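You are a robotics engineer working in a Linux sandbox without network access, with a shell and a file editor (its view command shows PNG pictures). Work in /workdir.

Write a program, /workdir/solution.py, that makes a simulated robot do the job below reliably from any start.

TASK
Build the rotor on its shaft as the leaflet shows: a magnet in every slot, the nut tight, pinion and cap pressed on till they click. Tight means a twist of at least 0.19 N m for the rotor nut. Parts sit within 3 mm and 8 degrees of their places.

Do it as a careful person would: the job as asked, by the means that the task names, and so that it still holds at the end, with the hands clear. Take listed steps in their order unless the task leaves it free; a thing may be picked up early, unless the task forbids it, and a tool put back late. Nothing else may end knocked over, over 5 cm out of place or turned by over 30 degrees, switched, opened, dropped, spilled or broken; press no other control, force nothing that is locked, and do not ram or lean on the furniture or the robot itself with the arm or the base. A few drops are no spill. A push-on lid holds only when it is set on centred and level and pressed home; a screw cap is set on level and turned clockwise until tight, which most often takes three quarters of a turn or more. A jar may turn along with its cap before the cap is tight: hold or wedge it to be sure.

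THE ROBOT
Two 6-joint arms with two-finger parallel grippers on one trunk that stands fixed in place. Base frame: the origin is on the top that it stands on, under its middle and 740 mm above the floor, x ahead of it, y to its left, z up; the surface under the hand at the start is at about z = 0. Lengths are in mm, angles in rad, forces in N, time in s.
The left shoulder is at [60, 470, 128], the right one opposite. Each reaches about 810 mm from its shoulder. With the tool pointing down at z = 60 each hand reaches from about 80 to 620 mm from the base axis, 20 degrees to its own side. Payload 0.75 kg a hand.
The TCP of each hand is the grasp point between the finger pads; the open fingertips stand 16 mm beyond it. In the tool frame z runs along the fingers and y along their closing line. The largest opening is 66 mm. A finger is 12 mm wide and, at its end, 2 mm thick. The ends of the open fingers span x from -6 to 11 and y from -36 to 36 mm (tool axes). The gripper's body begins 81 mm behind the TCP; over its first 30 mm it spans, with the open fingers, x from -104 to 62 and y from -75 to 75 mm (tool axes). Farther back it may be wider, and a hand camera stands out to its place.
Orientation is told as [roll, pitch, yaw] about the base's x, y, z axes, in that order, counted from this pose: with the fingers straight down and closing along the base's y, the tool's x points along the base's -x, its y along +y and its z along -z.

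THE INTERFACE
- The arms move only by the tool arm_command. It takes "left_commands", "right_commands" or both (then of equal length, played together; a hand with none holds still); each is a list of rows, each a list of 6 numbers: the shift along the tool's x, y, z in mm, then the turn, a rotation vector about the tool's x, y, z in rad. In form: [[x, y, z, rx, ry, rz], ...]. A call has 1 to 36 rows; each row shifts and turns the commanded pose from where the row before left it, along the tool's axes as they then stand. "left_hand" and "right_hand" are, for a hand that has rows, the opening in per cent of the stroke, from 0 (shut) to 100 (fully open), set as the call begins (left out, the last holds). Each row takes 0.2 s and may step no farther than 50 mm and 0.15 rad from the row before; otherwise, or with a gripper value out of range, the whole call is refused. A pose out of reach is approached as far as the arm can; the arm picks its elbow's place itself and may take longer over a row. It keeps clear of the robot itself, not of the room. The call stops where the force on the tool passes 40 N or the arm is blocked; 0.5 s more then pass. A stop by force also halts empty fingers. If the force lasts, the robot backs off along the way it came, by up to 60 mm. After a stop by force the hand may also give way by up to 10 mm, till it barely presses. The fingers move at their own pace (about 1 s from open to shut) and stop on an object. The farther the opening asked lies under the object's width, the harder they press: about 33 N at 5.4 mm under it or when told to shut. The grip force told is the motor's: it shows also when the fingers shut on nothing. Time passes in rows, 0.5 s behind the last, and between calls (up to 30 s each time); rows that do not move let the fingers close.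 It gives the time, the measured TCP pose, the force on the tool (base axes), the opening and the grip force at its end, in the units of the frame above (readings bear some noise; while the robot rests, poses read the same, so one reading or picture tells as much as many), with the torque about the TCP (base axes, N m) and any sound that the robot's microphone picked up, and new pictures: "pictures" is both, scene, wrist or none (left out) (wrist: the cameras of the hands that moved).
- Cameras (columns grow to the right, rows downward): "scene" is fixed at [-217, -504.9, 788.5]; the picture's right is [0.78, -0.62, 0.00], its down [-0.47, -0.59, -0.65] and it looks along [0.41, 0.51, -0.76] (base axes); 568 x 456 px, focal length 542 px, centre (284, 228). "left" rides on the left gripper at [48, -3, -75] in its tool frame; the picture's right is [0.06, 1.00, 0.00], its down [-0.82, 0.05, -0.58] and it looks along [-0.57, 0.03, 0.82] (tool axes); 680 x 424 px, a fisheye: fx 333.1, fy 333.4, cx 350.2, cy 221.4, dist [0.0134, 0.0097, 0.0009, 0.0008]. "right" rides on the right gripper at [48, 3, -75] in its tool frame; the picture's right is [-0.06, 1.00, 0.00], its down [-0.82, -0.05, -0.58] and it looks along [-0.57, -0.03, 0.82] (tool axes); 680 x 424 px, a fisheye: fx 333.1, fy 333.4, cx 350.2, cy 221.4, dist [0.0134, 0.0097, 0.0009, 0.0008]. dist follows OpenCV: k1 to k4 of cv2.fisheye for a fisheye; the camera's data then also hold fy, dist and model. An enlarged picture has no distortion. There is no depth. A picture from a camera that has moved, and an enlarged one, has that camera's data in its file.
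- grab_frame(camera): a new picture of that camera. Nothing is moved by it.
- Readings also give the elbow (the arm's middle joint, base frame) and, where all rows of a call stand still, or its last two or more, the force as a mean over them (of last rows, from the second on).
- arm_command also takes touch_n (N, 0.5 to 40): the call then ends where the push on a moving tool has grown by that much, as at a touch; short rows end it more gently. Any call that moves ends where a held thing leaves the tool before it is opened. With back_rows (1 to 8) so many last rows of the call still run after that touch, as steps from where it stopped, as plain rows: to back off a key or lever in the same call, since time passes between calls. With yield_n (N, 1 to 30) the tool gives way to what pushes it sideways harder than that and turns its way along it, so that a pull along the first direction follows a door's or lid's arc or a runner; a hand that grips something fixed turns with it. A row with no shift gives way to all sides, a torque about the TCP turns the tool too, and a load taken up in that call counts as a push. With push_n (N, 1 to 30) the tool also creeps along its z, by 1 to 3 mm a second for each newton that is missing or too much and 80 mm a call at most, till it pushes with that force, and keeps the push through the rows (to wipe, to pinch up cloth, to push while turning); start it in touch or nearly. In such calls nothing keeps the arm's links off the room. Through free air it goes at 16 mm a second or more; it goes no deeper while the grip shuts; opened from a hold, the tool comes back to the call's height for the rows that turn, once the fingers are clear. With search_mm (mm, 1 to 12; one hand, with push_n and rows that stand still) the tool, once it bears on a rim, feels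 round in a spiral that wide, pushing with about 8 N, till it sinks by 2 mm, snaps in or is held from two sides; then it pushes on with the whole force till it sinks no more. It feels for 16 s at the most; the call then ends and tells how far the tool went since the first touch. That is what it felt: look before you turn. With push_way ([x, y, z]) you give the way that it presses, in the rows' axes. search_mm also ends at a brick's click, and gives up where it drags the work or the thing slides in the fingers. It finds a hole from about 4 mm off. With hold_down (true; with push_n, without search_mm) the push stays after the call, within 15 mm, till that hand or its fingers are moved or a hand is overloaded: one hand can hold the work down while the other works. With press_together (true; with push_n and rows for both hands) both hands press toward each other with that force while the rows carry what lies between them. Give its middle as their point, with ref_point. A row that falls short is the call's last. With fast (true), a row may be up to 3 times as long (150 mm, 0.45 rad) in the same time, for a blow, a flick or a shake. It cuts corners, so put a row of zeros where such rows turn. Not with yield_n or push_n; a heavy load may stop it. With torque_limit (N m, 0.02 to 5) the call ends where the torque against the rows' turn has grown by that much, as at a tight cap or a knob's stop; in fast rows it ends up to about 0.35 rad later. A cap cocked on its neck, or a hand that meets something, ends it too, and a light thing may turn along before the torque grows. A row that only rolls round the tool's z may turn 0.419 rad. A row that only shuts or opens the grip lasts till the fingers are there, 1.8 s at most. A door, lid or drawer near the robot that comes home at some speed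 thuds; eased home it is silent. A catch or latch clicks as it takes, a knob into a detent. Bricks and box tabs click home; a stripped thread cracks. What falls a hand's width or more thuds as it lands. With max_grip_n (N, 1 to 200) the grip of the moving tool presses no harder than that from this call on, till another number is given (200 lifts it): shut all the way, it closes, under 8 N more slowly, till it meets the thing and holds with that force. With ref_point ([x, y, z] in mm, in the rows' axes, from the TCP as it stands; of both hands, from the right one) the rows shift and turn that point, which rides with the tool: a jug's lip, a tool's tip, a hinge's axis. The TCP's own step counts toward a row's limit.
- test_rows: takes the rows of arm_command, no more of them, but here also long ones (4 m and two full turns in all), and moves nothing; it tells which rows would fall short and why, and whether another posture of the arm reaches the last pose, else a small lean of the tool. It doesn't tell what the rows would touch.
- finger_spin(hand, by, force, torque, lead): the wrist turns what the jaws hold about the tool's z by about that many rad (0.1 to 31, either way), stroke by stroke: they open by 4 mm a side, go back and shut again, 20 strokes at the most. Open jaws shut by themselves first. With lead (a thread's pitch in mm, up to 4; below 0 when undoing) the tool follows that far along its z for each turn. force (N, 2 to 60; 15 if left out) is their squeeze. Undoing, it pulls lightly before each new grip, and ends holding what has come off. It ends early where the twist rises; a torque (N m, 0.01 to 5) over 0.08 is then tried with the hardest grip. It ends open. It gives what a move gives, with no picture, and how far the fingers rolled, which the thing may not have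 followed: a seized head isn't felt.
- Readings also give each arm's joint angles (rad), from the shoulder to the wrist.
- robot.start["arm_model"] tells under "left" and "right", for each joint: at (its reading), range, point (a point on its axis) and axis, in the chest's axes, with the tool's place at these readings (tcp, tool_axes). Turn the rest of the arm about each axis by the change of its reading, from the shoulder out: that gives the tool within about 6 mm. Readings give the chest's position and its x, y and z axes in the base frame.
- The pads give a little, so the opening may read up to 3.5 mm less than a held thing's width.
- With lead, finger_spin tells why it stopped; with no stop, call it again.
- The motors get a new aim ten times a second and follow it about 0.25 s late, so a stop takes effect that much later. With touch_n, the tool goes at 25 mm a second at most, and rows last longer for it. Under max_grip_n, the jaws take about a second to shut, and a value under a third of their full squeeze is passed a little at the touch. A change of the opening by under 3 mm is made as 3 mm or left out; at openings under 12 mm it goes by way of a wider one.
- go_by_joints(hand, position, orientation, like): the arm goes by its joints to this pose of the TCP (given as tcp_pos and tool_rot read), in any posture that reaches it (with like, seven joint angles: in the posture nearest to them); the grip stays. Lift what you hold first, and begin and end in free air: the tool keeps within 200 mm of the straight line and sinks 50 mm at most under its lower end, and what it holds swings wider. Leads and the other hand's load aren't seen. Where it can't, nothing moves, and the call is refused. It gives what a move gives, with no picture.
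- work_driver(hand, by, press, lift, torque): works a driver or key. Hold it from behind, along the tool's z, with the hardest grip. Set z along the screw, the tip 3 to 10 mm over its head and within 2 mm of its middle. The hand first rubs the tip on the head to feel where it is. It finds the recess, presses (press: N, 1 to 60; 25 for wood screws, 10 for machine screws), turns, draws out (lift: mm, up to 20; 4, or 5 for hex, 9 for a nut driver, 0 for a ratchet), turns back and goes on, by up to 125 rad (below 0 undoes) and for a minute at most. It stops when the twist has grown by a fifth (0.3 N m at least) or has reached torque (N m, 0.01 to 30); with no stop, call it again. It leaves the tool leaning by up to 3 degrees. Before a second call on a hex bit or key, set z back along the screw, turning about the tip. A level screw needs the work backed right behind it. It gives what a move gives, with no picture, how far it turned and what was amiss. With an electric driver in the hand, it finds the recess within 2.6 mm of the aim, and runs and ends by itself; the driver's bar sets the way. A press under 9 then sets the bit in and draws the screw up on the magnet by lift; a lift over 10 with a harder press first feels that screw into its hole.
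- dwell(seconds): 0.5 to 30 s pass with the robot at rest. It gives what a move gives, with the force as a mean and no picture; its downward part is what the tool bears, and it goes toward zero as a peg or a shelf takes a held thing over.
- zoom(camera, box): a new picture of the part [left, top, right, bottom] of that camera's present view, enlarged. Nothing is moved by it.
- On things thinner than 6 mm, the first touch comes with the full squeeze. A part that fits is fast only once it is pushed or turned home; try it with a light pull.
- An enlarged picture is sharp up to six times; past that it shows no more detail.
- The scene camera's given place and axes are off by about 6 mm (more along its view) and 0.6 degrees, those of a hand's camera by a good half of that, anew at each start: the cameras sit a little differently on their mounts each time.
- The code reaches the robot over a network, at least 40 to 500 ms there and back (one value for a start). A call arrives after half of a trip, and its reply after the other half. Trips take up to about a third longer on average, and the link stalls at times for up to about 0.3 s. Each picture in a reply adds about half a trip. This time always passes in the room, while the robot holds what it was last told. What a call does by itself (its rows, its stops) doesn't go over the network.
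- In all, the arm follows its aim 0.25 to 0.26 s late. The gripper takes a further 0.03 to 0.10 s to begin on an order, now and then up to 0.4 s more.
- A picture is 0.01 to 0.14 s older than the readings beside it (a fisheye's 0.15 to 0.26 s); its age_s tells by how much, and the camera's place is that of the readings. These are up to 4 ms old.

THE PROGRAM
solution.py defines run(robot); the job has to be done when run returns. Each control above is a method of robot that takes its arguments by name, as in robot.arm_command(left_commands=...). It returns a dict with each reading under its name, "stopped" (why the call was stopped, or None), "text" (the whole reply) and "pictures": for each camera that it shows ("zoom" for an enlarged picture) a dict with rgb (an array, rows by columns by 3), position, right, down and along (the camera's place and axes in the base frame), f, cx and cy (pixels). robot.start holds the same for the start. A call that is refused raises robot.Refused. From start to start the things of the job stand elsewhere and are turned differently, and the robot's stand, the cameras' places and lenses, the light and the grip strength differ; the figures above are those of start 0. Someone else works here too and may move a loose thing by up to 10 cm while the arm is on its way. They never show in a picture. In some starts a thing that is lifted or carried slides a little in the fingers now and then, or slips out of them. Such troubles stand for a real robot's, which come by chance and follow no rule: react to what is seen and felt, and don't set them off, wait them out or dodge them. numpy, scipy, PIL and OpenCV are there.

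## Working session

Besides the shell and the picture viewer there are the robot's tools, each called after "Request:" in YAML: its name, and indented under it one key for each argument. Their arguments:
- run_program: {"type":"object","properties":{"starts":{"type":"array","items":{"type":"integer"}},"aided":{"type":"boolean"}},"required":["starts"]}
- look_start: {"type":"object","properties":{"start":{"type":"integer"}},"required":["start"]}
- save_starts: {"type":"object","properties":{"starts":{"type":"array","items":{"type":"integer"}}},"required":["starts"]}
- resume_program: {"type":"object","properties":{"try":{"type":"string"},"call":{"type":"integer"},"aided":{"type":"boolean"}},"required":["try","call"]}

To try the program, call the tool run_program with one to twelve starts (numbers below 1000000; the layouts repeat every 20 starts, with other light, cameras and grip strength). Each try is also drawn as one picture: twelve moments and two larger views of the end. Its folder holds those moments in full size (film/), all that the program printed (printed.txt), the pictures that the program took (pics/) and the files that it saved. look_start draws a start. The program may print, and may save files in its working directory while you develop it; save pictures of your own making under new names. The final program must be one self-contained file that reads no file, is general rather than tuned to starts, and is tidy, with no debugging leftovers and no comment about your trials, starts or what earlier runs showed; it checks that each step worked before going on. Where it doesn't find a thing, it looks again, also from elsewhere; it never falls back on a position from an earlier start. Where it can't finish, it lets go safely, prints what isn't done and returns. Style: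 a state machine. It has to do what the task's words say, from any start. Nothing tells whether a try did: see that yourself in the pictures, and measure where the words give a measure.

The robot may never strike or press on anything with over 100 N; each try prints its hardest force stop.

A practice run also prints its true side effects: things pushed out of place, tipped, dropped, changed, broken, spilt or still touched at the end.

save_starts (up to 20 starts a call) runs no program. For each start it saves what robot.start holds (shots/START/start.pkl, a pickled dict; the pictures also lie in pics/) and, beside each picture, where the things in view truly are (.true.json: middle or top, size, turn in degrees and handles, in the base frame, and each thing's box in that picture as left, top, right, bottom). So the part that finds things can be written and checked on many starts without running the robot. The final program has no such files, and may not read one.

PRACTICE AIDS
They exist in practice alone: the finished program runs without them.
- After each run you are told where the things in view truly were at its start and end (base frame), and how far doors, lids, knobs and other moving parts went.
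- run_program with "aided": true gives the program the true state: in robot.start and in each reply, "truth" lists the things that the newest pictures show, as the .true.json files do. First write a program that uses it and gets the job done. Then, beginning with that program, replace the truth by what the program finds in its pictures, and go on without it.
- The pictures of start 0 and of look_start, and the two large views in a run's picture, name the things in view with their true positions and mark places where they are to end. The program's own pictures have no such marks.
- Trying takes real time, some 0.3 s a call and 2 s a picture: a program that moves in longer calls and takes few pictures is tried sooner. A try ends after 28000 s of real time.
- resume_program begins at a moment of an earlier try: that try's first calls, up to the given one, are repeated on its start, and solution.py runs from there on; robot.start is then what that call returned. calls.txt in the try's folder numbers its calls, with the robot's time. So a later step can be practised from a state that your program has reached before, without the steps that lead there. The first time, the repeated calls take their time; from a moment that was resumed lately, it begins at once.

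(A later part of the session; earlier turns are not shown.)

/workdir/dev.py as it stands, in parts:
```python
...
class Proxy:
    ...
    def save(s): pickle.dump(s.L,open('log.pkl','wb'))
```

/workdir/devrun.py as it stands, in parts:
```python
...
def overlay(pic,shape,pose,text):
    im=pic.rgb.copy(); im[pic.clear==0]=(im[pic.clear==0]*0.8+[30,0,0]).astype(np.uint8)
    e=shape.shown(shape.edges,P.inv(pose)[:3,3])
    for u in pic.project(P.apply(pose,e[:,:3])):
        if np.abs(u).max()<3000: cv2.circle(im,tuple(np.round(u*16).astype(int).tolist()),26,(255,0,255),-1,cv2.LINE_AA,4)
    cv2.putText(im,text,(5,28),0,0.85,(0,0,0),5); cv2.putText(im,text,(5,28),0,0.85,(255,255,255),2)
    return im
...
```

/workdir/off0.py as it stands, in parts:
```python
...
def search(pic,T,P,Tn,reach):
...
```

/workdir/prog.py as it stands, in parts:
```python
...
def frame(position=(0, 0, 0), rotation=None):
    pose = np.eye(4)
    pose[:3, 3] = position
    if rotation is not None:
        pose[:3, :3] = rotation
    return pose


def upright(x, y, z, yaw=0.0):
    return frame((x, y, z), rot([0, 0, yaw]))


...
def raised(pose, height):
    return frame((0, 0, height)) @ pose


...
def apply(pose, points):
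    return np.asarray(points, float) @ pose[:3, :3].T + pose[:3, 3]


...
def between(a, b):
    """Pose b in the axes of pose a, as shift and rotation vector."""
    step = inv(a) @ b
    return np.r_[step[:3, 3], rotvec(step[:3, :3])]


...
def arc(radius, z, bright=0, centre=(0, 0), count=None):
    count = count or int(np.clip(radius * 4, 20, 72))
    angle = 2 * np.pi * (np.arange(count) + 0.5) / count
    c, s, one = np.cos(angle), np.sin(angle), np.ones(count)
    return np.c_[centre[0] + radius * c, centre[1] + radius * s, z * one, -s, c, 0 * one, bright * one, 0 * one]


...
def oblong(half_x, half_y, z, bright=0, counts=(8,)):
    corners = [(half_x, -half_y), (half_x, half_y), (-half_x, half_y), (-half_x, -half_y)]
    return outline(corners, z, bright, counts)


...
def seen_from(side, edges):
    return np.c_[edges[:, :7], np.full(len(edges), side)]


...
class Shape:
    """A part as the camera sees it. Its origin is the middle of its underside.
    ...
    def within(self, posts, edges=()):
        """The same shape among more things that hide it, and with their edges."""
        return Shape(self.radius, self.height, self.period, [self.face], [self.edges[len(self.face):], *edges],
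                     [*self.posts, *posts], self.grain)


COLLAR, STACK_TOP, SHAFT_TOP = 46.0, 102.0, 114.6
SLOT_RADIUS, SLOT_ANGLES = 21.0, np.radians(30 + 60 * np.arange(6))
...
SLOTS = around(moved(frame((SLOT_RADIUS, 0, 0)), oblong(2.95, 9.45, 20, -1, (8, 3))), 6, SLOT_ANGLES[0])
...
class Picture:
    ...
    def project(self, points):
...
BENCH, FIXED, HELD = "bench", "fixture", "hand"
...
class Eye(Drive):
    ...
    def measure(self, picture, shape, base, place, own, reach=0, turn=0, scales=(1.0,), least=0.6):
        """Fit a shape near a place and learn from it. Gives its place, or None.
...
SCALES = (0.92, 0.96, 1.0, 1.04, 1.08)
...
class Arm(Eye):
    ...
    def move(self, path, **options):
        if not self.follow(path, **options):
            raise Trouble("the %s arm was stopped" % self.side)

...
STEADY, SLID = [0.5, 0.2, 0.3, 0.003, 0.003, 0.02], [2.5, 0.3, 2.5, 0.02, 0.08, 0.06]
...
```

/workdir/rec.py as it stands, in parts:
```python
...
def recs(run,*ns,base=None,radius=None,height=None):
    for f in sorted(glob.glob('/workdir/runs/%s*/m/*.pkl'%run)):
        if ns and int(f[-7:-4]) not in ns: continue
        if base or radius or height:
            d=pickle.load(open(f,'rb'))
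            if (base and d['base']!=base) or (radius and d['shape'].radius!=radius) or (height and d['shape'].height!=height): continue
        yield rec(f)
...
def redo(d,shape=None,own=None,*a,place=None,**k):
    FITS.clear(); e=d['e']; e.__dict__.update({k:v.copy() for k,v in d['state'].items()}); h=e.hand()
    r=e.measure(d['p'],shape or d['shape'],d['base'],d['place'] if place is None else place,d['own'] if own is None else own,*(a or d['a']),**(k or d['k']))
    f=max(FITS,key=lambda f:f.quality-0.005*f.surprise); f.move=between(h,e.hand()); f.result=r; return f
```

View /tmp/a.png

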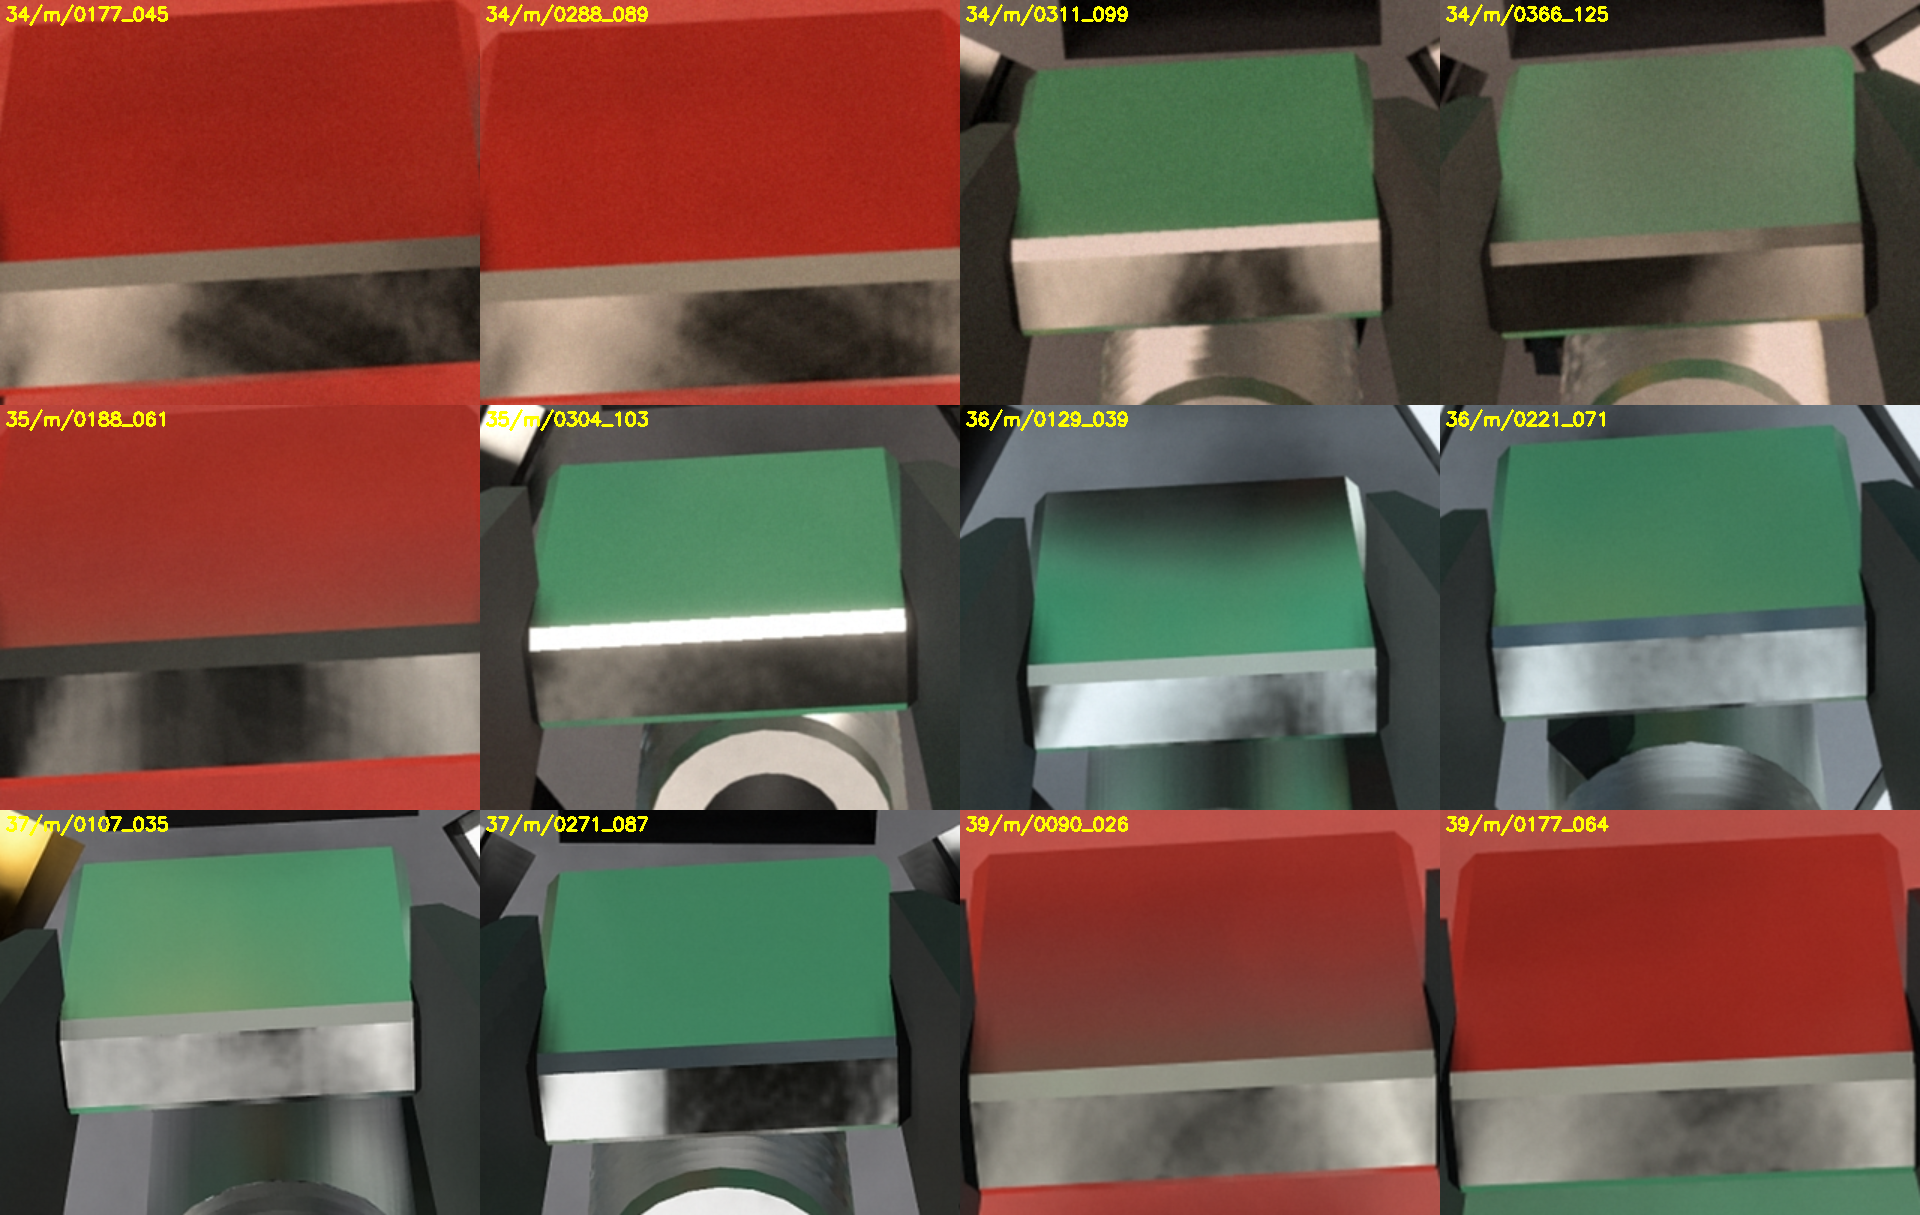

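```bash
cd /workdir && python3 - <<'E'
from rec import *
M=Shape(10,20,np.pi,[oblong(1.8,8.3,20,0,(16,12)),seen_from(-1,oblong(2.5,9,19.3,0,(16,6)))],[seen_from(-1,oblong(2.5,9,0.7,0,(24,6)))],grain=0.3)
D=[d for d in recs('034',base='hand',radius=10) if d['shape'].height==20 and d['own'][0]<1]
R=[]
for d in D:
    d['p'].clear[:]=1; d['k']={}
    f=redo(d,M,None,1.5,0,(1.0,),0.1); w=redo(d,M,SLID,7,0.15,SCALES,0.1)
    a,b=f.result,w.result
    if a is None or b is None: print(d['f'][-28:],'none'); continue
    R.append([f.quality,w.quality,*(b-a)[:3,3],*(a-d['place'])[:3,3]])
    if f.quality<0.75 or abs(R[-1][2])>0.6: print(d['f'][-17:],np.array(R[-1]))
R=np.array(R); print(np.percentile(R,[1,10,50,90,99],axis=0))
E
```

```text
34/m/0139_032.pkl [ 0.97  1.   -1.86 -0.06  1.98  0.12  0.01 -0.01]
34/m/0147_034.pkl [ 0.95  0.99 -3.49 -0.53  1.7  -0.07  0.45  0.02]
34/m/0160_039.pkl [ 0.94  0.99 -1.14  0.18  2.6  -0.01 -0.05  0.03]
34/m/0166_041.pkl [ 0.93  0.98 -1.1   0.17  2.54  0.02 -0.06 -0.03]
34/m/0177_045.pkl [ 0.99  1.   -0.99  0.21  2.39  0.37 -0.13 -0.11]
34/m/0179_046.pkl [ 0.97  0.99 -1.09  0.2   2.52  0.03 -0.11  0.07]
34/m/0194_052.pkl [ 0.99  1.   -1.08  0.2   2.57  0.24 -0.1  -0.08]
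34/m/0196_053.pkl [ 0.99  1.   -1.17  0.2   2.69  0.03 -0.08  0.08]
34/m/0212_060.pkl [ 0.94  0.99 -3.51  0.02  2.56  0.02 -0.11  0.01]
34/m/0219_062.pkl [ 0.84  0.99 -2.08  0.46  4.7  -0.1  -0.41  0.21]
34/m/0231_066.pkl [ 0.8   0.96 -0.86 -0.16  1.85 -0.2   0.26  0.12]
34/m/0233_067.pkl [ 0.88  1.   -0.64  0.05  1.36 -0.12 -0.13  0.17]
34/m/0273_083.pkl [ 0.95  0.96 -1.18  0.24  2.64 -0.02 -0.17 -0.  ]
34/m/0277_085.pkl [ 0.95  0.99 -1.21  0.23  2.7   0.01 -0.14  0.03]
34/m/0306_097.pkl [ 0.95  0.99 -1.04  0.19  2.44 -0.   -0.13  0.09]
34/m/0311_099.pkl [ 0.72  0.95 -0.35  0.05  0.09 -0.23 -0.12  0.24]
34/m/0314_102.pkl [ 0.66  0.93 -2.66  0.2   2.07  0.4  -0.16 -0.43]
34/m/0316_105.pkl [ 0.75  0.92  3.23 -0.19 -2.98  0.13  0.1  -0.25]
34/m/0323_108.pkl [ 0.73  0.96  3.53 -0.19 -2.68  0.13  0.1  -0.1 ]
34/m/0326_111.pkl [ 0.96  0.98 -0.76  0.2   1.73  0.08 -0.17 -0.17]
34/m/0344_118.pkl [ 0.92  0.99 -1.13  0.21  2.56 -0.07 -0.1   0.11]
34/m/0360_123.pkl [ 0.89  1.   -0.93 -0.03  2.09  0.02 -0.03  0.05]
34/m/0366_125.pkl [ 0.53  0.96 -2.24  0.22  4.28 -0.4  -0.11  0.47]
34/m/0370_128.pkl [ 0.59  0.97 -2.82  0.21  3.85  0.08 -0.07  0.07]
34/m/0375_131.pkl [ 0.72  1.    1.67  0.   -0.17  0.01 -0.01 -0.04]
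34/m/0388_137.pkl [ 0.9   0.97 -1.16  0.19  2.67 -0.02 -0.05  0.09]
34/m/0391_139.pkl [ 0.97  0.97 -0.97  0.04  0.25 -0.02 -0.05  0.06]
35/m/0113_034.pkl [ 0.94  0.97 -1.07  0.13  2.67 -0.01  0.04  0.03]
35/m/0155_050.pkl [ 0.91  0.98 -1.08 -0.34  2.62 -0.01  0.51  0.05]
35/m/0199_064.pkl [ 0.93  0.95 -1.31  0.04  0.15 -0.01 -0.07  0.05]
35/m/0245_082.pkl [ 0.95  0.99 -1.04  0.18  2.59  0.04 -0.02 -0.07]
35/m/0271_091.pkl [ 0.96  0.97 -1.28  0.02  0.01  0.04 -0.01 -0.1 ]
35/m/0284_095.pkl [ 0.99  1.   -0.68  0.1   1.77 -0.02  0.01 -0.13]
35/m/0304_103.pkl [ 0.98  1.    0.7  -0.25 -1.56 -0.48  0.27 -0.1 ]
35/m/0343_119.pkl [ 0.98  0.99 -2.84  0.21  2.82  0.02 -0.06 -0.08]
35/m/0347_121.pkl [ 0.99  1.   -1.03  0.19  2.48 -0.11 -0.06  0.06]
36/m/0122_033.pkl [ 0.98  0.99 -1.14 -0.02  2.45  0.48 -0.13  0.14]
36/m/0124_034.pkl [ 0.96  0.96 -1.37  0.2   2.88 -0.06 -0.14  0.08]
36/m/0126_036.pkl [ 0.91  0.94 -3.94  0.2   3.16 -0.05 -0.12  0.14]
36/m/0129_039.pkl [ 0.73  0.98  2.77  0.16 -0.72  0.09 -0.32 -0.16]
36/m/0132_042.pkl [ 0.95  0.97 -1.18  0.19  2.44  0.04 -0.14 -0.06]
36/m/0154_049.pkl [ 0.91  1.   -0.61  0.11  1.39  0.21 -0.03 -0.31]
36/m/0172_056.pkl [ 0.99  1.   -1.21  0.17  2.63 -0.03 -0.08  0.05]
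36/m/0206_065.pkl [ 0.99  0.98 -1.85  0.21  2.1   0.09 -0.26 -0.02]
36/m/0292_097.pkl [ 0.9   0.99 -1.16  0.16  2.5   0.02 -0.06  0.01]
36/m/0297_099.pkl [ 0.92  0.98 -0.93 -0.2   2.07 -0.14  0.28  0.22]
36/m/0308_103.pkl [ 0.98  0.99 -1.17  0.18  2.54  0.5  -0.11  0.09]
36/m/0310_104.pkl [ 0.95  0.98 -1.18  0.18  2.55  0.   -0.12 -0.01]
36/m/0315_106.pkl [ 0.97  0.98 -1.13  0.17  2.45  0.   -0.13 -0.01]
36/m/0328_111.pkl [ 0.98  0.99 -1.23  0.17  2.7   0.03 -0.1   0.01]
36/m/0332_113.pkl [ 0.9   1.   -1.59  0.17  2.78 -0.02 -0.12  0.03]
36/m/0338_115.pkl [ 0.92  0.98 -1.26  0.18  2.75  0.02 -0.12 -0.04]
36/m/0340_117.pkl [ 0.95  1.   -2.09  0.1   4.54  0.01 -0.12 -0.02]
36/m/0370_128.pkl [ 0.94  1.   -1.21 -0.05  2.58  0.26 -0.05  0.02]
36/m/0390_133.pkl [ 0.94  0.96 -1.28 -0.08  2.67 -0.01 -0.03  0.04]
36/m/0394_135.pkl [ 0.96  0.97 -1.17  0.02  0.19 -0.01 -0.02  0.05]
36/m/0407_139.pkl [ 0.98  0.99 -1.24  0.46  2.78  0.1  -0.66 -0.04]
36/m/0409_140.pkl [ 0.91  1.   -1.27 -0.04  2.86 -0.08 -0.15  0.14]
36/m/0413_142.pkl [ 0.95  0.98 -1.28 -0.03  2.87 -0.05 -0.15  0.12]
37/m/0107_035.pkl [ 0.83  0.96  0.87 -0.05 -1.9  -0.89 -0.   -0.65]
37/m/0110_037.pkl [ 0.84  0.97  0.69 -0.01 -1.57  0.23 -0.04 -0.35]
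37/m/0123_041.pkl [ 0.99  1.   -1.55  0.02  0.15 -0.03 -0.03 -0.14]
37/m/0178_058.pkl [ 0.88  0.99 -0.73  0.02  1.75 -0.06 -0.12  0.12]
37/m/0182_060.pkl [ 0.86  0.97 -0.79 -0.    1.89 -0.04 -0.08  0.14]
37/m/0185_062.pkl [ 0.85  0.99 -1.71  0.03  1.92 -0.06 -0.09  0.13]
37/m/0213_069.pkl [ 0.99  0.99 -0.8   0.06 -0.06  0.02 -0.07 -0.08]
37/m/0266_085.pkl [ 0.99  0.99 -1.6   0.05 -0.    0.04 -0.07 -0.09]
37/m/0271_087.pkl [ 0.73  0.86  0.22 -0.1  -2.63  0.2  -0.07  0.15]
37/m/0274_090.pkl [ 0.74  0.97  1.48  0.03 -0.67  0.07 -0.09 -0.15]
37/m/0299_097.pkl [ 0.99  1.   -0.98  0.14  2.3  -0.1  -0.04 -0.04]
37/m/0301_098.pkl [ 0.96  0.97 -1.36  0.01 -0.67 -0.34 -0.02 -0.44]
37/m/0384_118.pkl [ 0.88  0.99 -0.62  0.06  1.5   1.1  -0.15  0.39]
37/m/0386_119.pkl [ 0.86  0.98 -1.87  0.22  4.37 -0.09 -0.15  0.17]
37/m/0389_121.pkl [ 0.89  0.96 -0.69  0.04  1.6  -0.06 -0.12  0.15]
38/m/0133_045.pkl [ 1.    1.   -0.73 -0.02  0.12  0.02  0.02  0.02]
38/m/0147_050.pkl [ 0.97  0.99 -2.56  0.16  2.76  0.03 -0.06  0.01]
38/m/0163_057.pkl [ 0.88  1.   -0.63  0.    1.55 -0.07 -0.09  0.13]
38/m/0170_059.pkl [ 0.88  0.98 -0.66 -0.    1.61 -0.07 -0.07  0.16]
38/m/0174_061.pkl [ 0.86  0.99 -0.62  0.01  1.53 -0.07 -0.09  0.13]
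38/m/0182_063.pkl [ 0.86  0.99 -0.6   0.01  1.5  -0.07 -0.1   0.12]
38/m/0230_081.pkl [ 0.98  0.99 -1.    0.15  2.46  0.98 -0.04  0.08]
38/m/0243_086.pkl [ 0.99  0.99 -1.74  0.04  0.1   0.   -0.03 -0.06]
38/m/0256_091.pkl [ 0.98  0.99 -1.9   0.18  2.46  0.   -0.11 -0.02]
38/m/0271_098.pkl [ 0.96  0.98 -1.06  0.06  0.24 -0.   -0.09  0.04]
38/m/0308_112.pkl [ 0.88  1.   -3.65 -0.01  2.46 -0.03 -0.1   0.06]
38/m/0313_114.pkl [ 0.84  0.97 -1.5  -0.01  2.1  -0.03 -0.08  0.1 ]
38/m/0324_118.pkl [ 0.99  1.   -1.65  0.02  0.24 -0.01 -0.04 -0.08]
38/m/0326_119.pkl [ 0.95  0.98 -1.14  0.16  2.83 -0.02 -0.06 -0.  ]
38/m/0329_121.pkl [ 0.99  1.   -1.22  0.04  0.26  0.01 -0.04  0.06]
38/m/0334_123.pkl [ 0.97  0.98 -1.2   0.18  2.92 -0.05 -0.08  0.06]
38/m/0337_125.pkl [ 0.99  0.99 -1.17  0.07  0.16 -0.01 -0.08  0.02]
39/m/0092_027.pkl [ 0.94  0.98 -1.29  0.16  2.88  0.06 -0.07 -0.07]
39/m/0095_029.pkl [ 0.93  1.   -1.25  0.17  2.77  0.04 -0.1  -0.11]
39/m/0106_033.pkl [ 0.96  0.97 -1.08  0.15  2.53  0.48 -0.06 -0.19]
39/m/0127_043.pkl [ 0.94  0.95 -0.85  0.01 -0.12  0.08 -0.02 -0.12]
39/m/0141_049.pkl [ 0.96  1.   -1.56  0.14  3.54 -0.11 -0.05  0.27]
39/m/0155_055.pkl [ 0.95  0.99 -1.08  0.13  2.47  0.47 -0.07 -0.11]
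39/m/0158_056.pkl [ 0.94  0.97 -1.99  0.05  4.46  0.09 -0.07 -0.11]
39/m/0165_060.pkl [ 0.96  0.99 -1.1   0.15  2.46  0.07 -0.09 -0.16]
39/m/0180_065.pkl [ 0.96  0.99 -1.23  0.17  2.79  0.06 -0.09 -0.11]
39/m/0182_067.pkl [ 0.96  0.99 -2.03  0.09  4.59  0.06 -0.09 -0.12]
39/m/0227_085.pkl [ 0.92  0.98 -3.96  0.02  4.82  0.05 -0.02 -0.09]
39/m/0238_089.pkl [ 0.97  0.97 -2.42 -0.04  1.6   0.67 -0.02 -0.09]
39/m/0240_090.pkl [ 0.97  0.98 -1.05  0.14  2.34  0.06 -0.03 -0.18]
39/m/0263_099.pkl [ 0.92  0.92 -0.91 -0.   -0.12  0.08 -0.01 -0.1 ]
39/m/0277_105.pkl [ 0.93  1.   -1.36 -0.05  3.   -0.12 -0.06  0.26]
39/m/0280_107.pkl [ 0.96  0.97  1.1   0.14 -2.4  -0.11 -0.07  0.2 ]
39/m/0296_112.pkl [ 0.77  0.97 -0.72  0.07  1.4  -0.34 -0.16  0.42]
39/m/0300_114.pkl [ 0.8   0.95 -2.01  0.07  1.46  0.07 -0.15  0.09]
39/m/0317_118.pkl [ 0.86  0.83 -1.71 -0.07  3.67  0.04  0.06  0.17]
39/m/0329_123.pkl [ 0.91  0.95  1.01  0.5  -2.15 -0.02 -0.32  0.06]
[[ 0.68  0.89 -3.59 -0.31 -2.54 -0.81 -0.32 -0.66]
 [ 0.88  0.95 -1.6  -0.03 -0.32 -0.11 -0.13 -0.18]
 [ 0.97  0.99 -0.03  0.03  0.06  0.03 -0.06 -0.01]
 [ 1.    1.    0.15  0.18  2.74  0.49  0.01  0.14]
 [ 1.    1.    2.32  0.37  4.57  0.81  0.38  0.34]]
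```

```bash
cd /workdir && cat > t1.py <<'E'
from rec import *
def ends(hx,hy,z,b,n): 
    e=oblong(hx,hy,z,0,n); e[np.abs(e[:,3])>0.5,6]=b; return e
M=Shape(10,20,np.pi,[ends(1.8,8.3,20,1,(16,12)),seen_from(-1,oblong(2.5,9,19.3,0,(16,6)))],[seen_from(-1,oblong(2.5,9,0.7,0,(24,6)))],grain=0.3)
o=ends(2.5,9,19.3,-1,(16,6)); o[np.abs(o[:,3])<0.5,7]=-1
M2=Shape(10,20,np.pi,[ends(1.8,8.3,20,1,(16,12)),o],[seen_from(-1,oblong(2.5,9,0.7,0,(24,6)))],grain=0.3)
D=[d for d in recs('034',base='hand',radius=10) if d['shape'].height==20 and d['own'][0]<1]
ST=[0.5,0.2,0.4,0.003,0.025,0.02]
for M in (M,M2):
  R=[]
  for d in D[::2]:
    d['p'].clear[:]=1; d['k']={}
    f=redo(d,M,ST,1.5,0,(1.0,),0.1); w=redo(d,M,SLID,7,0.15,SCALES,0.1)
    a,b=f.result,w.result
    if a is None or b is None: print(d['f'][-28:],'none'); continue
    R.append([f.quality,w.quality,*(b-a)[:3,3],*(a-d['place'])[:3,3],between(d['place'],a)[4]])
  R=np.array(R); print(np.percentile(R,[1,5,10,50,90,95,99],axis=0)); print((np.abs(R[:,2])>.6).mean())
E
python3 - < t1.py; grep -h " hand r" runs/03[14]*/out.txt | grep -v "r10 \|FAIL" | python3 -c "
import sys,re
for l in sys.stdin:
    m=re.search(r'own\[(.*)\]',l)
    if not m: continue
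    v=[float(x) for x in m.group(1).split()]
    if max(abs(v[0]),abs(v[2]))>1.5 or abs(v[4])>20: print(' '.join(l.split()[:1]+l.split()[3:10]),v)
" | head -30
```

```text
[[ 0.62  0.9  -0.91 -0.04 -2.99 -0.76 -0.31 -0.71 -0.01]
 [ 0.84  0.92 -0.15 -0.01 -1.51 -0.51 -0.14 -0.47 -0.01]
 [ 0.91  0.94 -0.08  0.   -0.55 -0.29 -0.12 -0.22 -0.01]
 [ 0.97  0.97  0.01  0.04 -0.01  0.02 -0.06  0.01 -0.  ]
 [ 1.    1.    0.19  0.07  0.12  0.49 -0.    0.17  0.01]
 [ 1.    1.    0.7   0.08  0.18  0.62  0.04  0.22  0.02]
 [ 1.    1.    3.19  0.23  1.05  0.77  0.07  0.32  0.04]]
0.09090909090909091
[[ 0.61  0.83 -1.18 -0.04 -3.05 -0.72 -0.33 -0.82 -0.01]
 [ 0.81  0.85 -0.06 -0.01 -0.95 -0.46 -0.15 -0.56 -0.01]
 [ 0.86  0.87 -0.03  0.   -0.56 -0.24 -0.12 -0.31 -0.  ]
 [ 0.92  0.94  0.04  0.04 -0.1   0.06 -0.06 -0.07 -0.  ]
 [ 0.98  0.99  0.2   0.07  0.04  0.53  0.    0.08  0.  ]
 [ 0.99  0.99  0.37  0.08  0.1   0.66  0.03  0.13  0.02]
 [ 1.    1.    3.27  0.23  0.29  0.8   0.07  0.25  0.04]]
0.06611570247933884
69 023 l hand r28 q0.79 v0.90 s5 [-0.0, -0.0, -4.1, -1.8, 2.4, -83.1]
654 249 l hand r15 q0.95 v0.78 s10 [0.8, -0.1, 7.7, -0.2, 56.2, 0.4]
121 066 l hand r28 q0.91 v0.87 s3 [0.2, 0.0, -3.3, 3.0, -20.0, 72.6]
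225 075 l hand r28 q0.85 v0.91 s4 [-0.1, -0.0, -4.4, -1.4, 2.9, -38.0]
402 137 l hand r14 q0.94 v0.79 s14 [-1.8, -0.1, -0.2, 0.9, -0.8, -4.6]
530 166 l hand r15 q0.96 v0.84 s12 [-1.7, 0.1, -0.0, 0.7, -0.8, -8.2]
68 021 l hand r28 q0.85 v0.91 s2 [-0.1, 0.0, -3.1, 0.3, 4.0, -44.5]
374 138 l hand r14 q0.95 v0.82 s14 [1.8, -0.0, 0.2, 1.9, 1.2, -3.6]
```

```bash
cd /workdir && cat > t1.py <<'E'
from rec import *
def ends(hx,hy,z,b,n): 
    e=oblong(hx,hy,z,0,n); e[np.abs(e[:,3])>0.5,6]=b; return e
M=Shape(10,20,np.pi,[ends(1.8,8.3,20,1,(16,12)),seen_from(-1,oblong(2.5,9,19.3,0,(16,6)))],[seen_from(-1,oblong(2.5,9,0.7,0,(24,6)))],grain=0.3)
ST=[0.5,0.2,2.5,0.003,0.025,0.05]
Q=[]
for run in sorted(glob.glob('runs/034*')):
  picks=[int(l.split()[0]) for l in open(run+'/out.txt') if ' PICK ' in l]; cur=None; line=''; odd=False
  for d in recs(run[5:],base='hand',radius=10):
    if d['shape'].height!=20 or d['own'][0]>1: continue
    n=int(d['f'][-12:-8]); k=max(p for p in picks if p<=n)
    if k!=cur:
        if odd: print(line)
        cur=k; held=d['place']; line=run[-2:]+' %d:'%k; odd=False
    d['p'].clear[:]=1; d['k']={}
    f=redo(d,M,ST,3,0,(0.96,0.98,1.0),0.1,place=held); r=f.result
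    if r is None: line+=' none'; odd=True; continue
    v=np.r_[(r-held)[[0,2],3],between(held,r)[4]*100]; Q.append(f.quality)
    line+=' [%.1f %.1f p%.0f q%.2f]'%(*v,f.quality); odd|=abs(v[1])>0.7 or abs(v[0])>(0.3 if held is not d['place'] else 1) or f.quality<0.85
    held=r
  if odd: print(line)
print(np.percentile(Q,[0,1,5,10,50]))
E
python3 - < t1.py
```

```text
34 133: [-0.1 0.8 p1 q0.92] [-0.4 -0.6 p4 q0.94] [0.5 0.8 p-4 q0.89]
34 299: [0.3 0.1 p-1 q0.99] [-0.0 0.1 p0 q0.95] [-0.4 -0.0 p2 q0.95] [0.4 0.1 p-2 q0.93] [0.0 -0.0 p0 q0.92] [0.0 0.2 p-0 q0.96] [-0.0 -0.0 p0 q0.96]
34 351: [0.8 0.1 p-0 q0.99] [0.0 0.0 p0 q0.95] [-0.5 -0.2 p3 q0.92] [0.4 0.4 p-3 q0.94] [0.0 -0.0 p-0 q0.95]
34 382: [0.1 -0.2 p0 q0.99] [-0.1 0.2 p0 q0.90] [-0.8 -0.0 p-4 q0.97]
35 123: [0.2 -0.3 p-0 q1.00] [0.0 0.0 p0 q0.99] [-0.5 -0.0 p2 q0.98]
35 296: [0.4 -0.2 p-0 q0.99] [0.1 -1.5 p0 q1.00] [0.1 -0.1 p0 q1.00]
35 315: [0.2 0.1 p-0 q0.96] [0.1 -0.2 p0 q0.98] [0.1 -2.4 p-0 q0.99] [0.0 -0.0 p0 q0.98]
35 337: [0.0 -0.3 p1 q0.99] [-0.0 0.0 p0 q0.98] [-0.1 -0.0 p-1 q0.99] [-0.4 0.0 p-2 q1.00]
36 139: [0.5 0.4 p-1 q0.99] [-0.1 -2.1 p0 q0.95] [0.0 0.0 p0 q0.92]
36 193: [0.2 0.1 p-0 q0.98] [0.0 -2.5 p0 q0.99] [-0.1 0.2 p-0 q0.94]
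36 214: [0.7 0.4 p-0 q0.99] [0.1 -2.5 p0 q1.00] [0.0 0.0 p0 q1.00] [-0.0 -0.0 p0 q1.00]
36 322: [0.5 0.2 p-1 q0.99] [0.1 -0.1 p0 q0.98] [-0.3 -0.1 p2 q0.91] [0.3 -0.0 p-2 q0.92] [0.0 -0.0 p-0 q0.95]
37 82: [0.0 0.1 p-0 q0.98] [-0.0 -1.3 p0 q0.99] [-0.0 0.1 p0 q0.99]
37 100: [-0.1 -0.1 p-1 q1.00] [-0.0 -2.6 p0 q0.96] [-0.0 0.0 p0 q0.97]
37 203: [-0.3 -0.2 p0 q0.99] [-0.0 0.1 p0 q1.00] [-0.7 -0.2 p4 q0.99]
37 252: [0.3 -0.0 p0 q0.95] [0.1 -0.2 p0 q0.99] [-0.0 0.1 p-0 q1.00] [0.0 -0.0 p-0 q0.99] [-0.9 0.6 p4 q1.00] [-0.1 0.1 p-0 q0.97] [-0.0 0.0 p0 q0.98]
37 294: [-0.1 -0.1 p0 q0.99] [-0.0 -1.2 p0 q0.96] [0.0 -0.0 p0 q0.98]
37 378: [1.0 0.6 p0 q0.99] [0.1 -0.3 p-0 q0.95] [0.0 0.0 p-0 q1.00]
38 123: [0.4 -0.1 p-0 q0.99] [-0.0 0.0 p0 q0.98] [-0.7 0.0 p3 q1.00]
38 189: [-0.3 -0.2 p1 q0.99] [-0.1 0.2 p0 q0.96] [-0.3 0.1 p-1 q0.97]
38 250: [0.4 0.1 p-0 q0.99] [-0.9 -0.1 p4 q0.98] [0.8 0.1 p-4 q0.95]
38 265: [0.4 0.2 p-0 q0.99] [-0.9 -0.0 p5 q0.98] [0.9 0.1 p-5 q0.97]
38 284: [0.6 0.0 p-0 q0.98] [0.0 -0.0 p0 q1.00] [-0.3 -0.1 p2 q0.99]
38 301: [0.6 0.3 p-0 q0.96] [0.0 -0.1 p0 q0.92] [-0.7 0.1 p3 q0.94]
39 117: [0.8 -0.4 p-1 q0.97] [0.1 -0.1 p0 q0.98] [-0.8 -0.1 p4 q0.95]
39 254: [0.7 -0.5 p-1 q0.99] [0.1 -0.1 p0 q0.98] [-0.9 -0.1 p5 q0.93]
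39 307: [-0.3 0.9 p0 q0.85] [0.4 -1.0 p-0 q0.77] [0.1 -0.2 p-0 q0.79] [0.1 -0.2 p-0 q0.79]
[0.77 0.82 0.91 0.93 0.97]
```

```bash
cd /workdir && cat > t1.py <<'E'
from rec import *
def ends(hx,hy,z,b,n): 
    e=oblong(hx,hy,z,0,n); e[np.abs(e[:,3])>0.5,6]=b; return e
TOP=Shape(10,20,np.pi,[ends(1.8,8.3,20,1,(14,8))],grain=0.3)
M=Shape(10,20,np.pi,[ends(1.8,8.3,20,1,(16,12)),seen_from(-1,oblong(2.5,9,19.3,0,(16,6)))],[seen_from(-1,oblong(2.5,9,0.7,0,(24,6)))],grain=0.3)
D=[d for run in ('031','034') for d in recs(run,base='fixture',radius=10) if d['shape'].height==20 and (run=='031' or d['own'][2]<1)]
print(len(D))
for name,shape in (('ends',TOP),('M',M.within([(20,0,18)]))):
 for first,reach in ((0,1),(0,0),(1,0.5),(1,0)):
  out=''
  for dz in (0,3,6):
    Q=[]
    for d in D[::1 if dz==0 else 3]:
        e=d['e']; e.__dict__.update({k:v.copy() for k,v in d['state'].items()})
        pl=d['place']; seat=54 if pl[2,3]<70 else 74
        core=frame((*(pl[:2,3]-21*pl[:2,0]),seat),pl[:3,:3]) @upright(0,0,0,-SLOT_ANGLES[0])
        sh=Shape(28,20,0,[arc(28,20),SLOTS],[arc(8.3,20,-1)],[(9,0,SHAFT_TOP-seat)])
        if first: c=e.measure(d['p'],sh,FIXED,core,[0.2,0.2,0.1,0.002,0.002,0.02],3); pl=pl if c is None else c@upright(0,0,0,SLOT_ANGLES[0])@frame((21,0,0))
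        FITS.clear(); r=e.measure(d['p'],shape,FIXED,raised(pl,seat-pl[2,3]-dz),[0.3,0.3,0.2,0.01,0.01,0.03],reach)
        Q.append(FITS[0].quality)
    out+=' | %d %s'%(dz,np.percentile(Q,[0,2,5,10,50] if dz==0 else [50,90,100]))
  print(name,first,reach,out)
B=[d for d in recs('034',base='bench',radius=10) if d['shape'].height==20]; R=[]
for d in B:
    f=redo(d,M.within([(20,0,8)])); 
    if f.result is not None and d['r'] is not None: R.append([f.quality,*(f.result-d['r'])[:3,3],*f.move[:3]])
    else: print('none',d['f'][-17:],f.quality)
print(len(B),np.percentile(R,[0,5,50,95,100],axis=0))
E
python3 - < t1.py
```

```text
121
ends 0 1  | 0 [0.59 0.66 0.75 0.84 0.98] | 3 [0.8  0.91 1.  ] | 6 [0.39 0.55 0.62]
ends 0 0  | 0 [0.   0.42 0.5  0.57 0.89] | 3 [0.55 0.77 0.83] | 6 [0.   0.36 0.55]
ends 1 0.5  | 0 [0.68 0.78 0.81 0.84 0.98] | 3 [0.55 0.82 0.83] | 6 [0.36 0.57 0.71]
ends 1 0  | 0 [0.5  0.66 0.68 0.73 0.91] | 3 [0.55 0.69 0.82] | 6 [0.   0.25 0.39]
M 0 1  | 0 [0.49 0.56 0.62 0.72 0.93] | 3 [0.79 0.99 1.  ] | 6 [0.33 0.43 0.62]
M 0 0  | 0 [0.   0.42 0.56 0.6  0.81] | 3 [0.43 0.65 0.81] | 6 [0.28 0.4  0.44]
M 1 0.5  | 0 [0.55 0.64 0.71 0.74 0.93] | 3 [0.47 0.81 0.88] | 6 [0.29 0.43 0.5 ]
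M 1 0  | 0 [0.36 0.45 0.55 0.61 0.83] | 3 [0.42 0.47 0.62] | 6 [0.18 0.31 0.44]
none 37/m/0445_124.pkl 0.4444444444444444
none 37/m/0447_125.pkl 0.5
none 37/m/0449_126.pkl 0.3611111111111111
none 37/m/0451_127.pkl 0.375
none 37/m/0453_128.pkl 0.375
none 37/m/0455_129.pkl 0.5833333333333334
none 37/m/0457_130.pkl 0.5138888888888888
none 37/m/0459_131.pkl 0.5138888888888888
none 37/m/0461_132.pkl 0.3611111111111111
none 37/m/0463_133.pkl 0.375
none 37/m/0466_134.pkl 0.5694444444444444
none 37/m/0477_135.pkl 0.4027777777777778
none 37/m/0479_136.pkl 0.375
none 37/m/0481_137.pkl 0.3888888888888889
none 37/m/0483_138.pkl 0.3472222222222222
none 37/m/0485_139.pkl 0.375
none 37/m/0487_140.pkl 0.5416666666666666
none 37/m/0489_141.pkl 0.4027777777777778
none 37/m/0491_142.pkl 0.3888888888888889
none 37/m/0493_143.pkl 0.3611111111111111
none 37/m/0495_144.pkl 0.3888888888888889
none 37/m/0498_145.pkl 0.2222222222222222
93 [[ 0.82 -1.12 -4.57 -0.02 -2.83 -0.9  -4.69]
 [ 0.9  -0.04 -1.12 -0.01 -1.33 -0.49 -2.16]
 [ 1.   -0.01  0.07  0.   -0.3  -0.08 -0.34]
 [ 1.    0.04  0.18  0.03  0.98  0.36  0.13]
 [ 1.    0.54  0.53  0.22  3.43  1.03  0.48]]
```

```bash
cd /workdir && cat > t1.py <<'E'
from rec import *
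def ends(hx,hy,z,b,n): 
    e=oblong(hx,hy,z,0,n); e[np.abs(e[:,3])>0.5,6]=b; return e
M=Shape(10,20,np.pi,[ends(1.8,8.3,20,1,(16,12)),seen_from(-1,oblong(2.5,9,19.3,0,(16,6)))],[seen_from(-1,oblong(2.5,9,0.7,0,(24,6)))],grain=0.3)
B=[d for d in recs('034',base='bench',radius=10) if d['shape'].height==20 and d['r'] is not None]; ims=[]; R=[]
for d in B:
    g=redo(d); f=redo(d,M.within([(20,0,8)])); h=redo(d,M.within([(20,0,8)]),None,*d['a'][:2],(1.0,))
    R.append([g.quality,g.move[2],f.quality,f.move[2],h.quality,h.move[2]])
    if max(abs(g.move[2]),abs(f.move[2]))>1.6:
        print(d['f'][-17:],np.array(R[-1]))
        c=d['p'].project(apply(f.pose,[[0,0,18]]))[0].astype(int)
        ims.append(cv2.resize(overlay(d['p'],M,f.pose,'')[max(c[1]-90,0):c[1]+90,max(c[0]-120,0):c[0]+120],(480,360)))
print(np.std(R,axis=0),np.percentile(R,[0,5],axis=0))
save(ims[:8],'/tmp/a.png',4)
E
python3 - < t1.py
```

```text
34/m/0133_030.pkl [ 0.97 -0.84  0.83 -2.22  0.83 -2.23]
34/m/0382_135.pkl [ 0.97 -0.56  1.   -4.69  0.97 -0.5 ]
35/m/0337_117.pkl [ 0.95 -0.34  0.93 -4.13  0.79 -0.83]
39/m/0134_046.pkl [ 0.98 -0.26  1.   -4.45  0.97 -0.21]
39/m/0307_117.pkl [ 0.97 -0.41  0.82 -2.1   0.82 -2.1 ]
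[0.02 0.31 0.04 0.92 0.04 0.44] [[ 0.9  -1.22  0.82 -4.69  0.79 -2.23]
 [ 0.96 -0.97  0.9  -2.16  0.85 -1.  ]]
```

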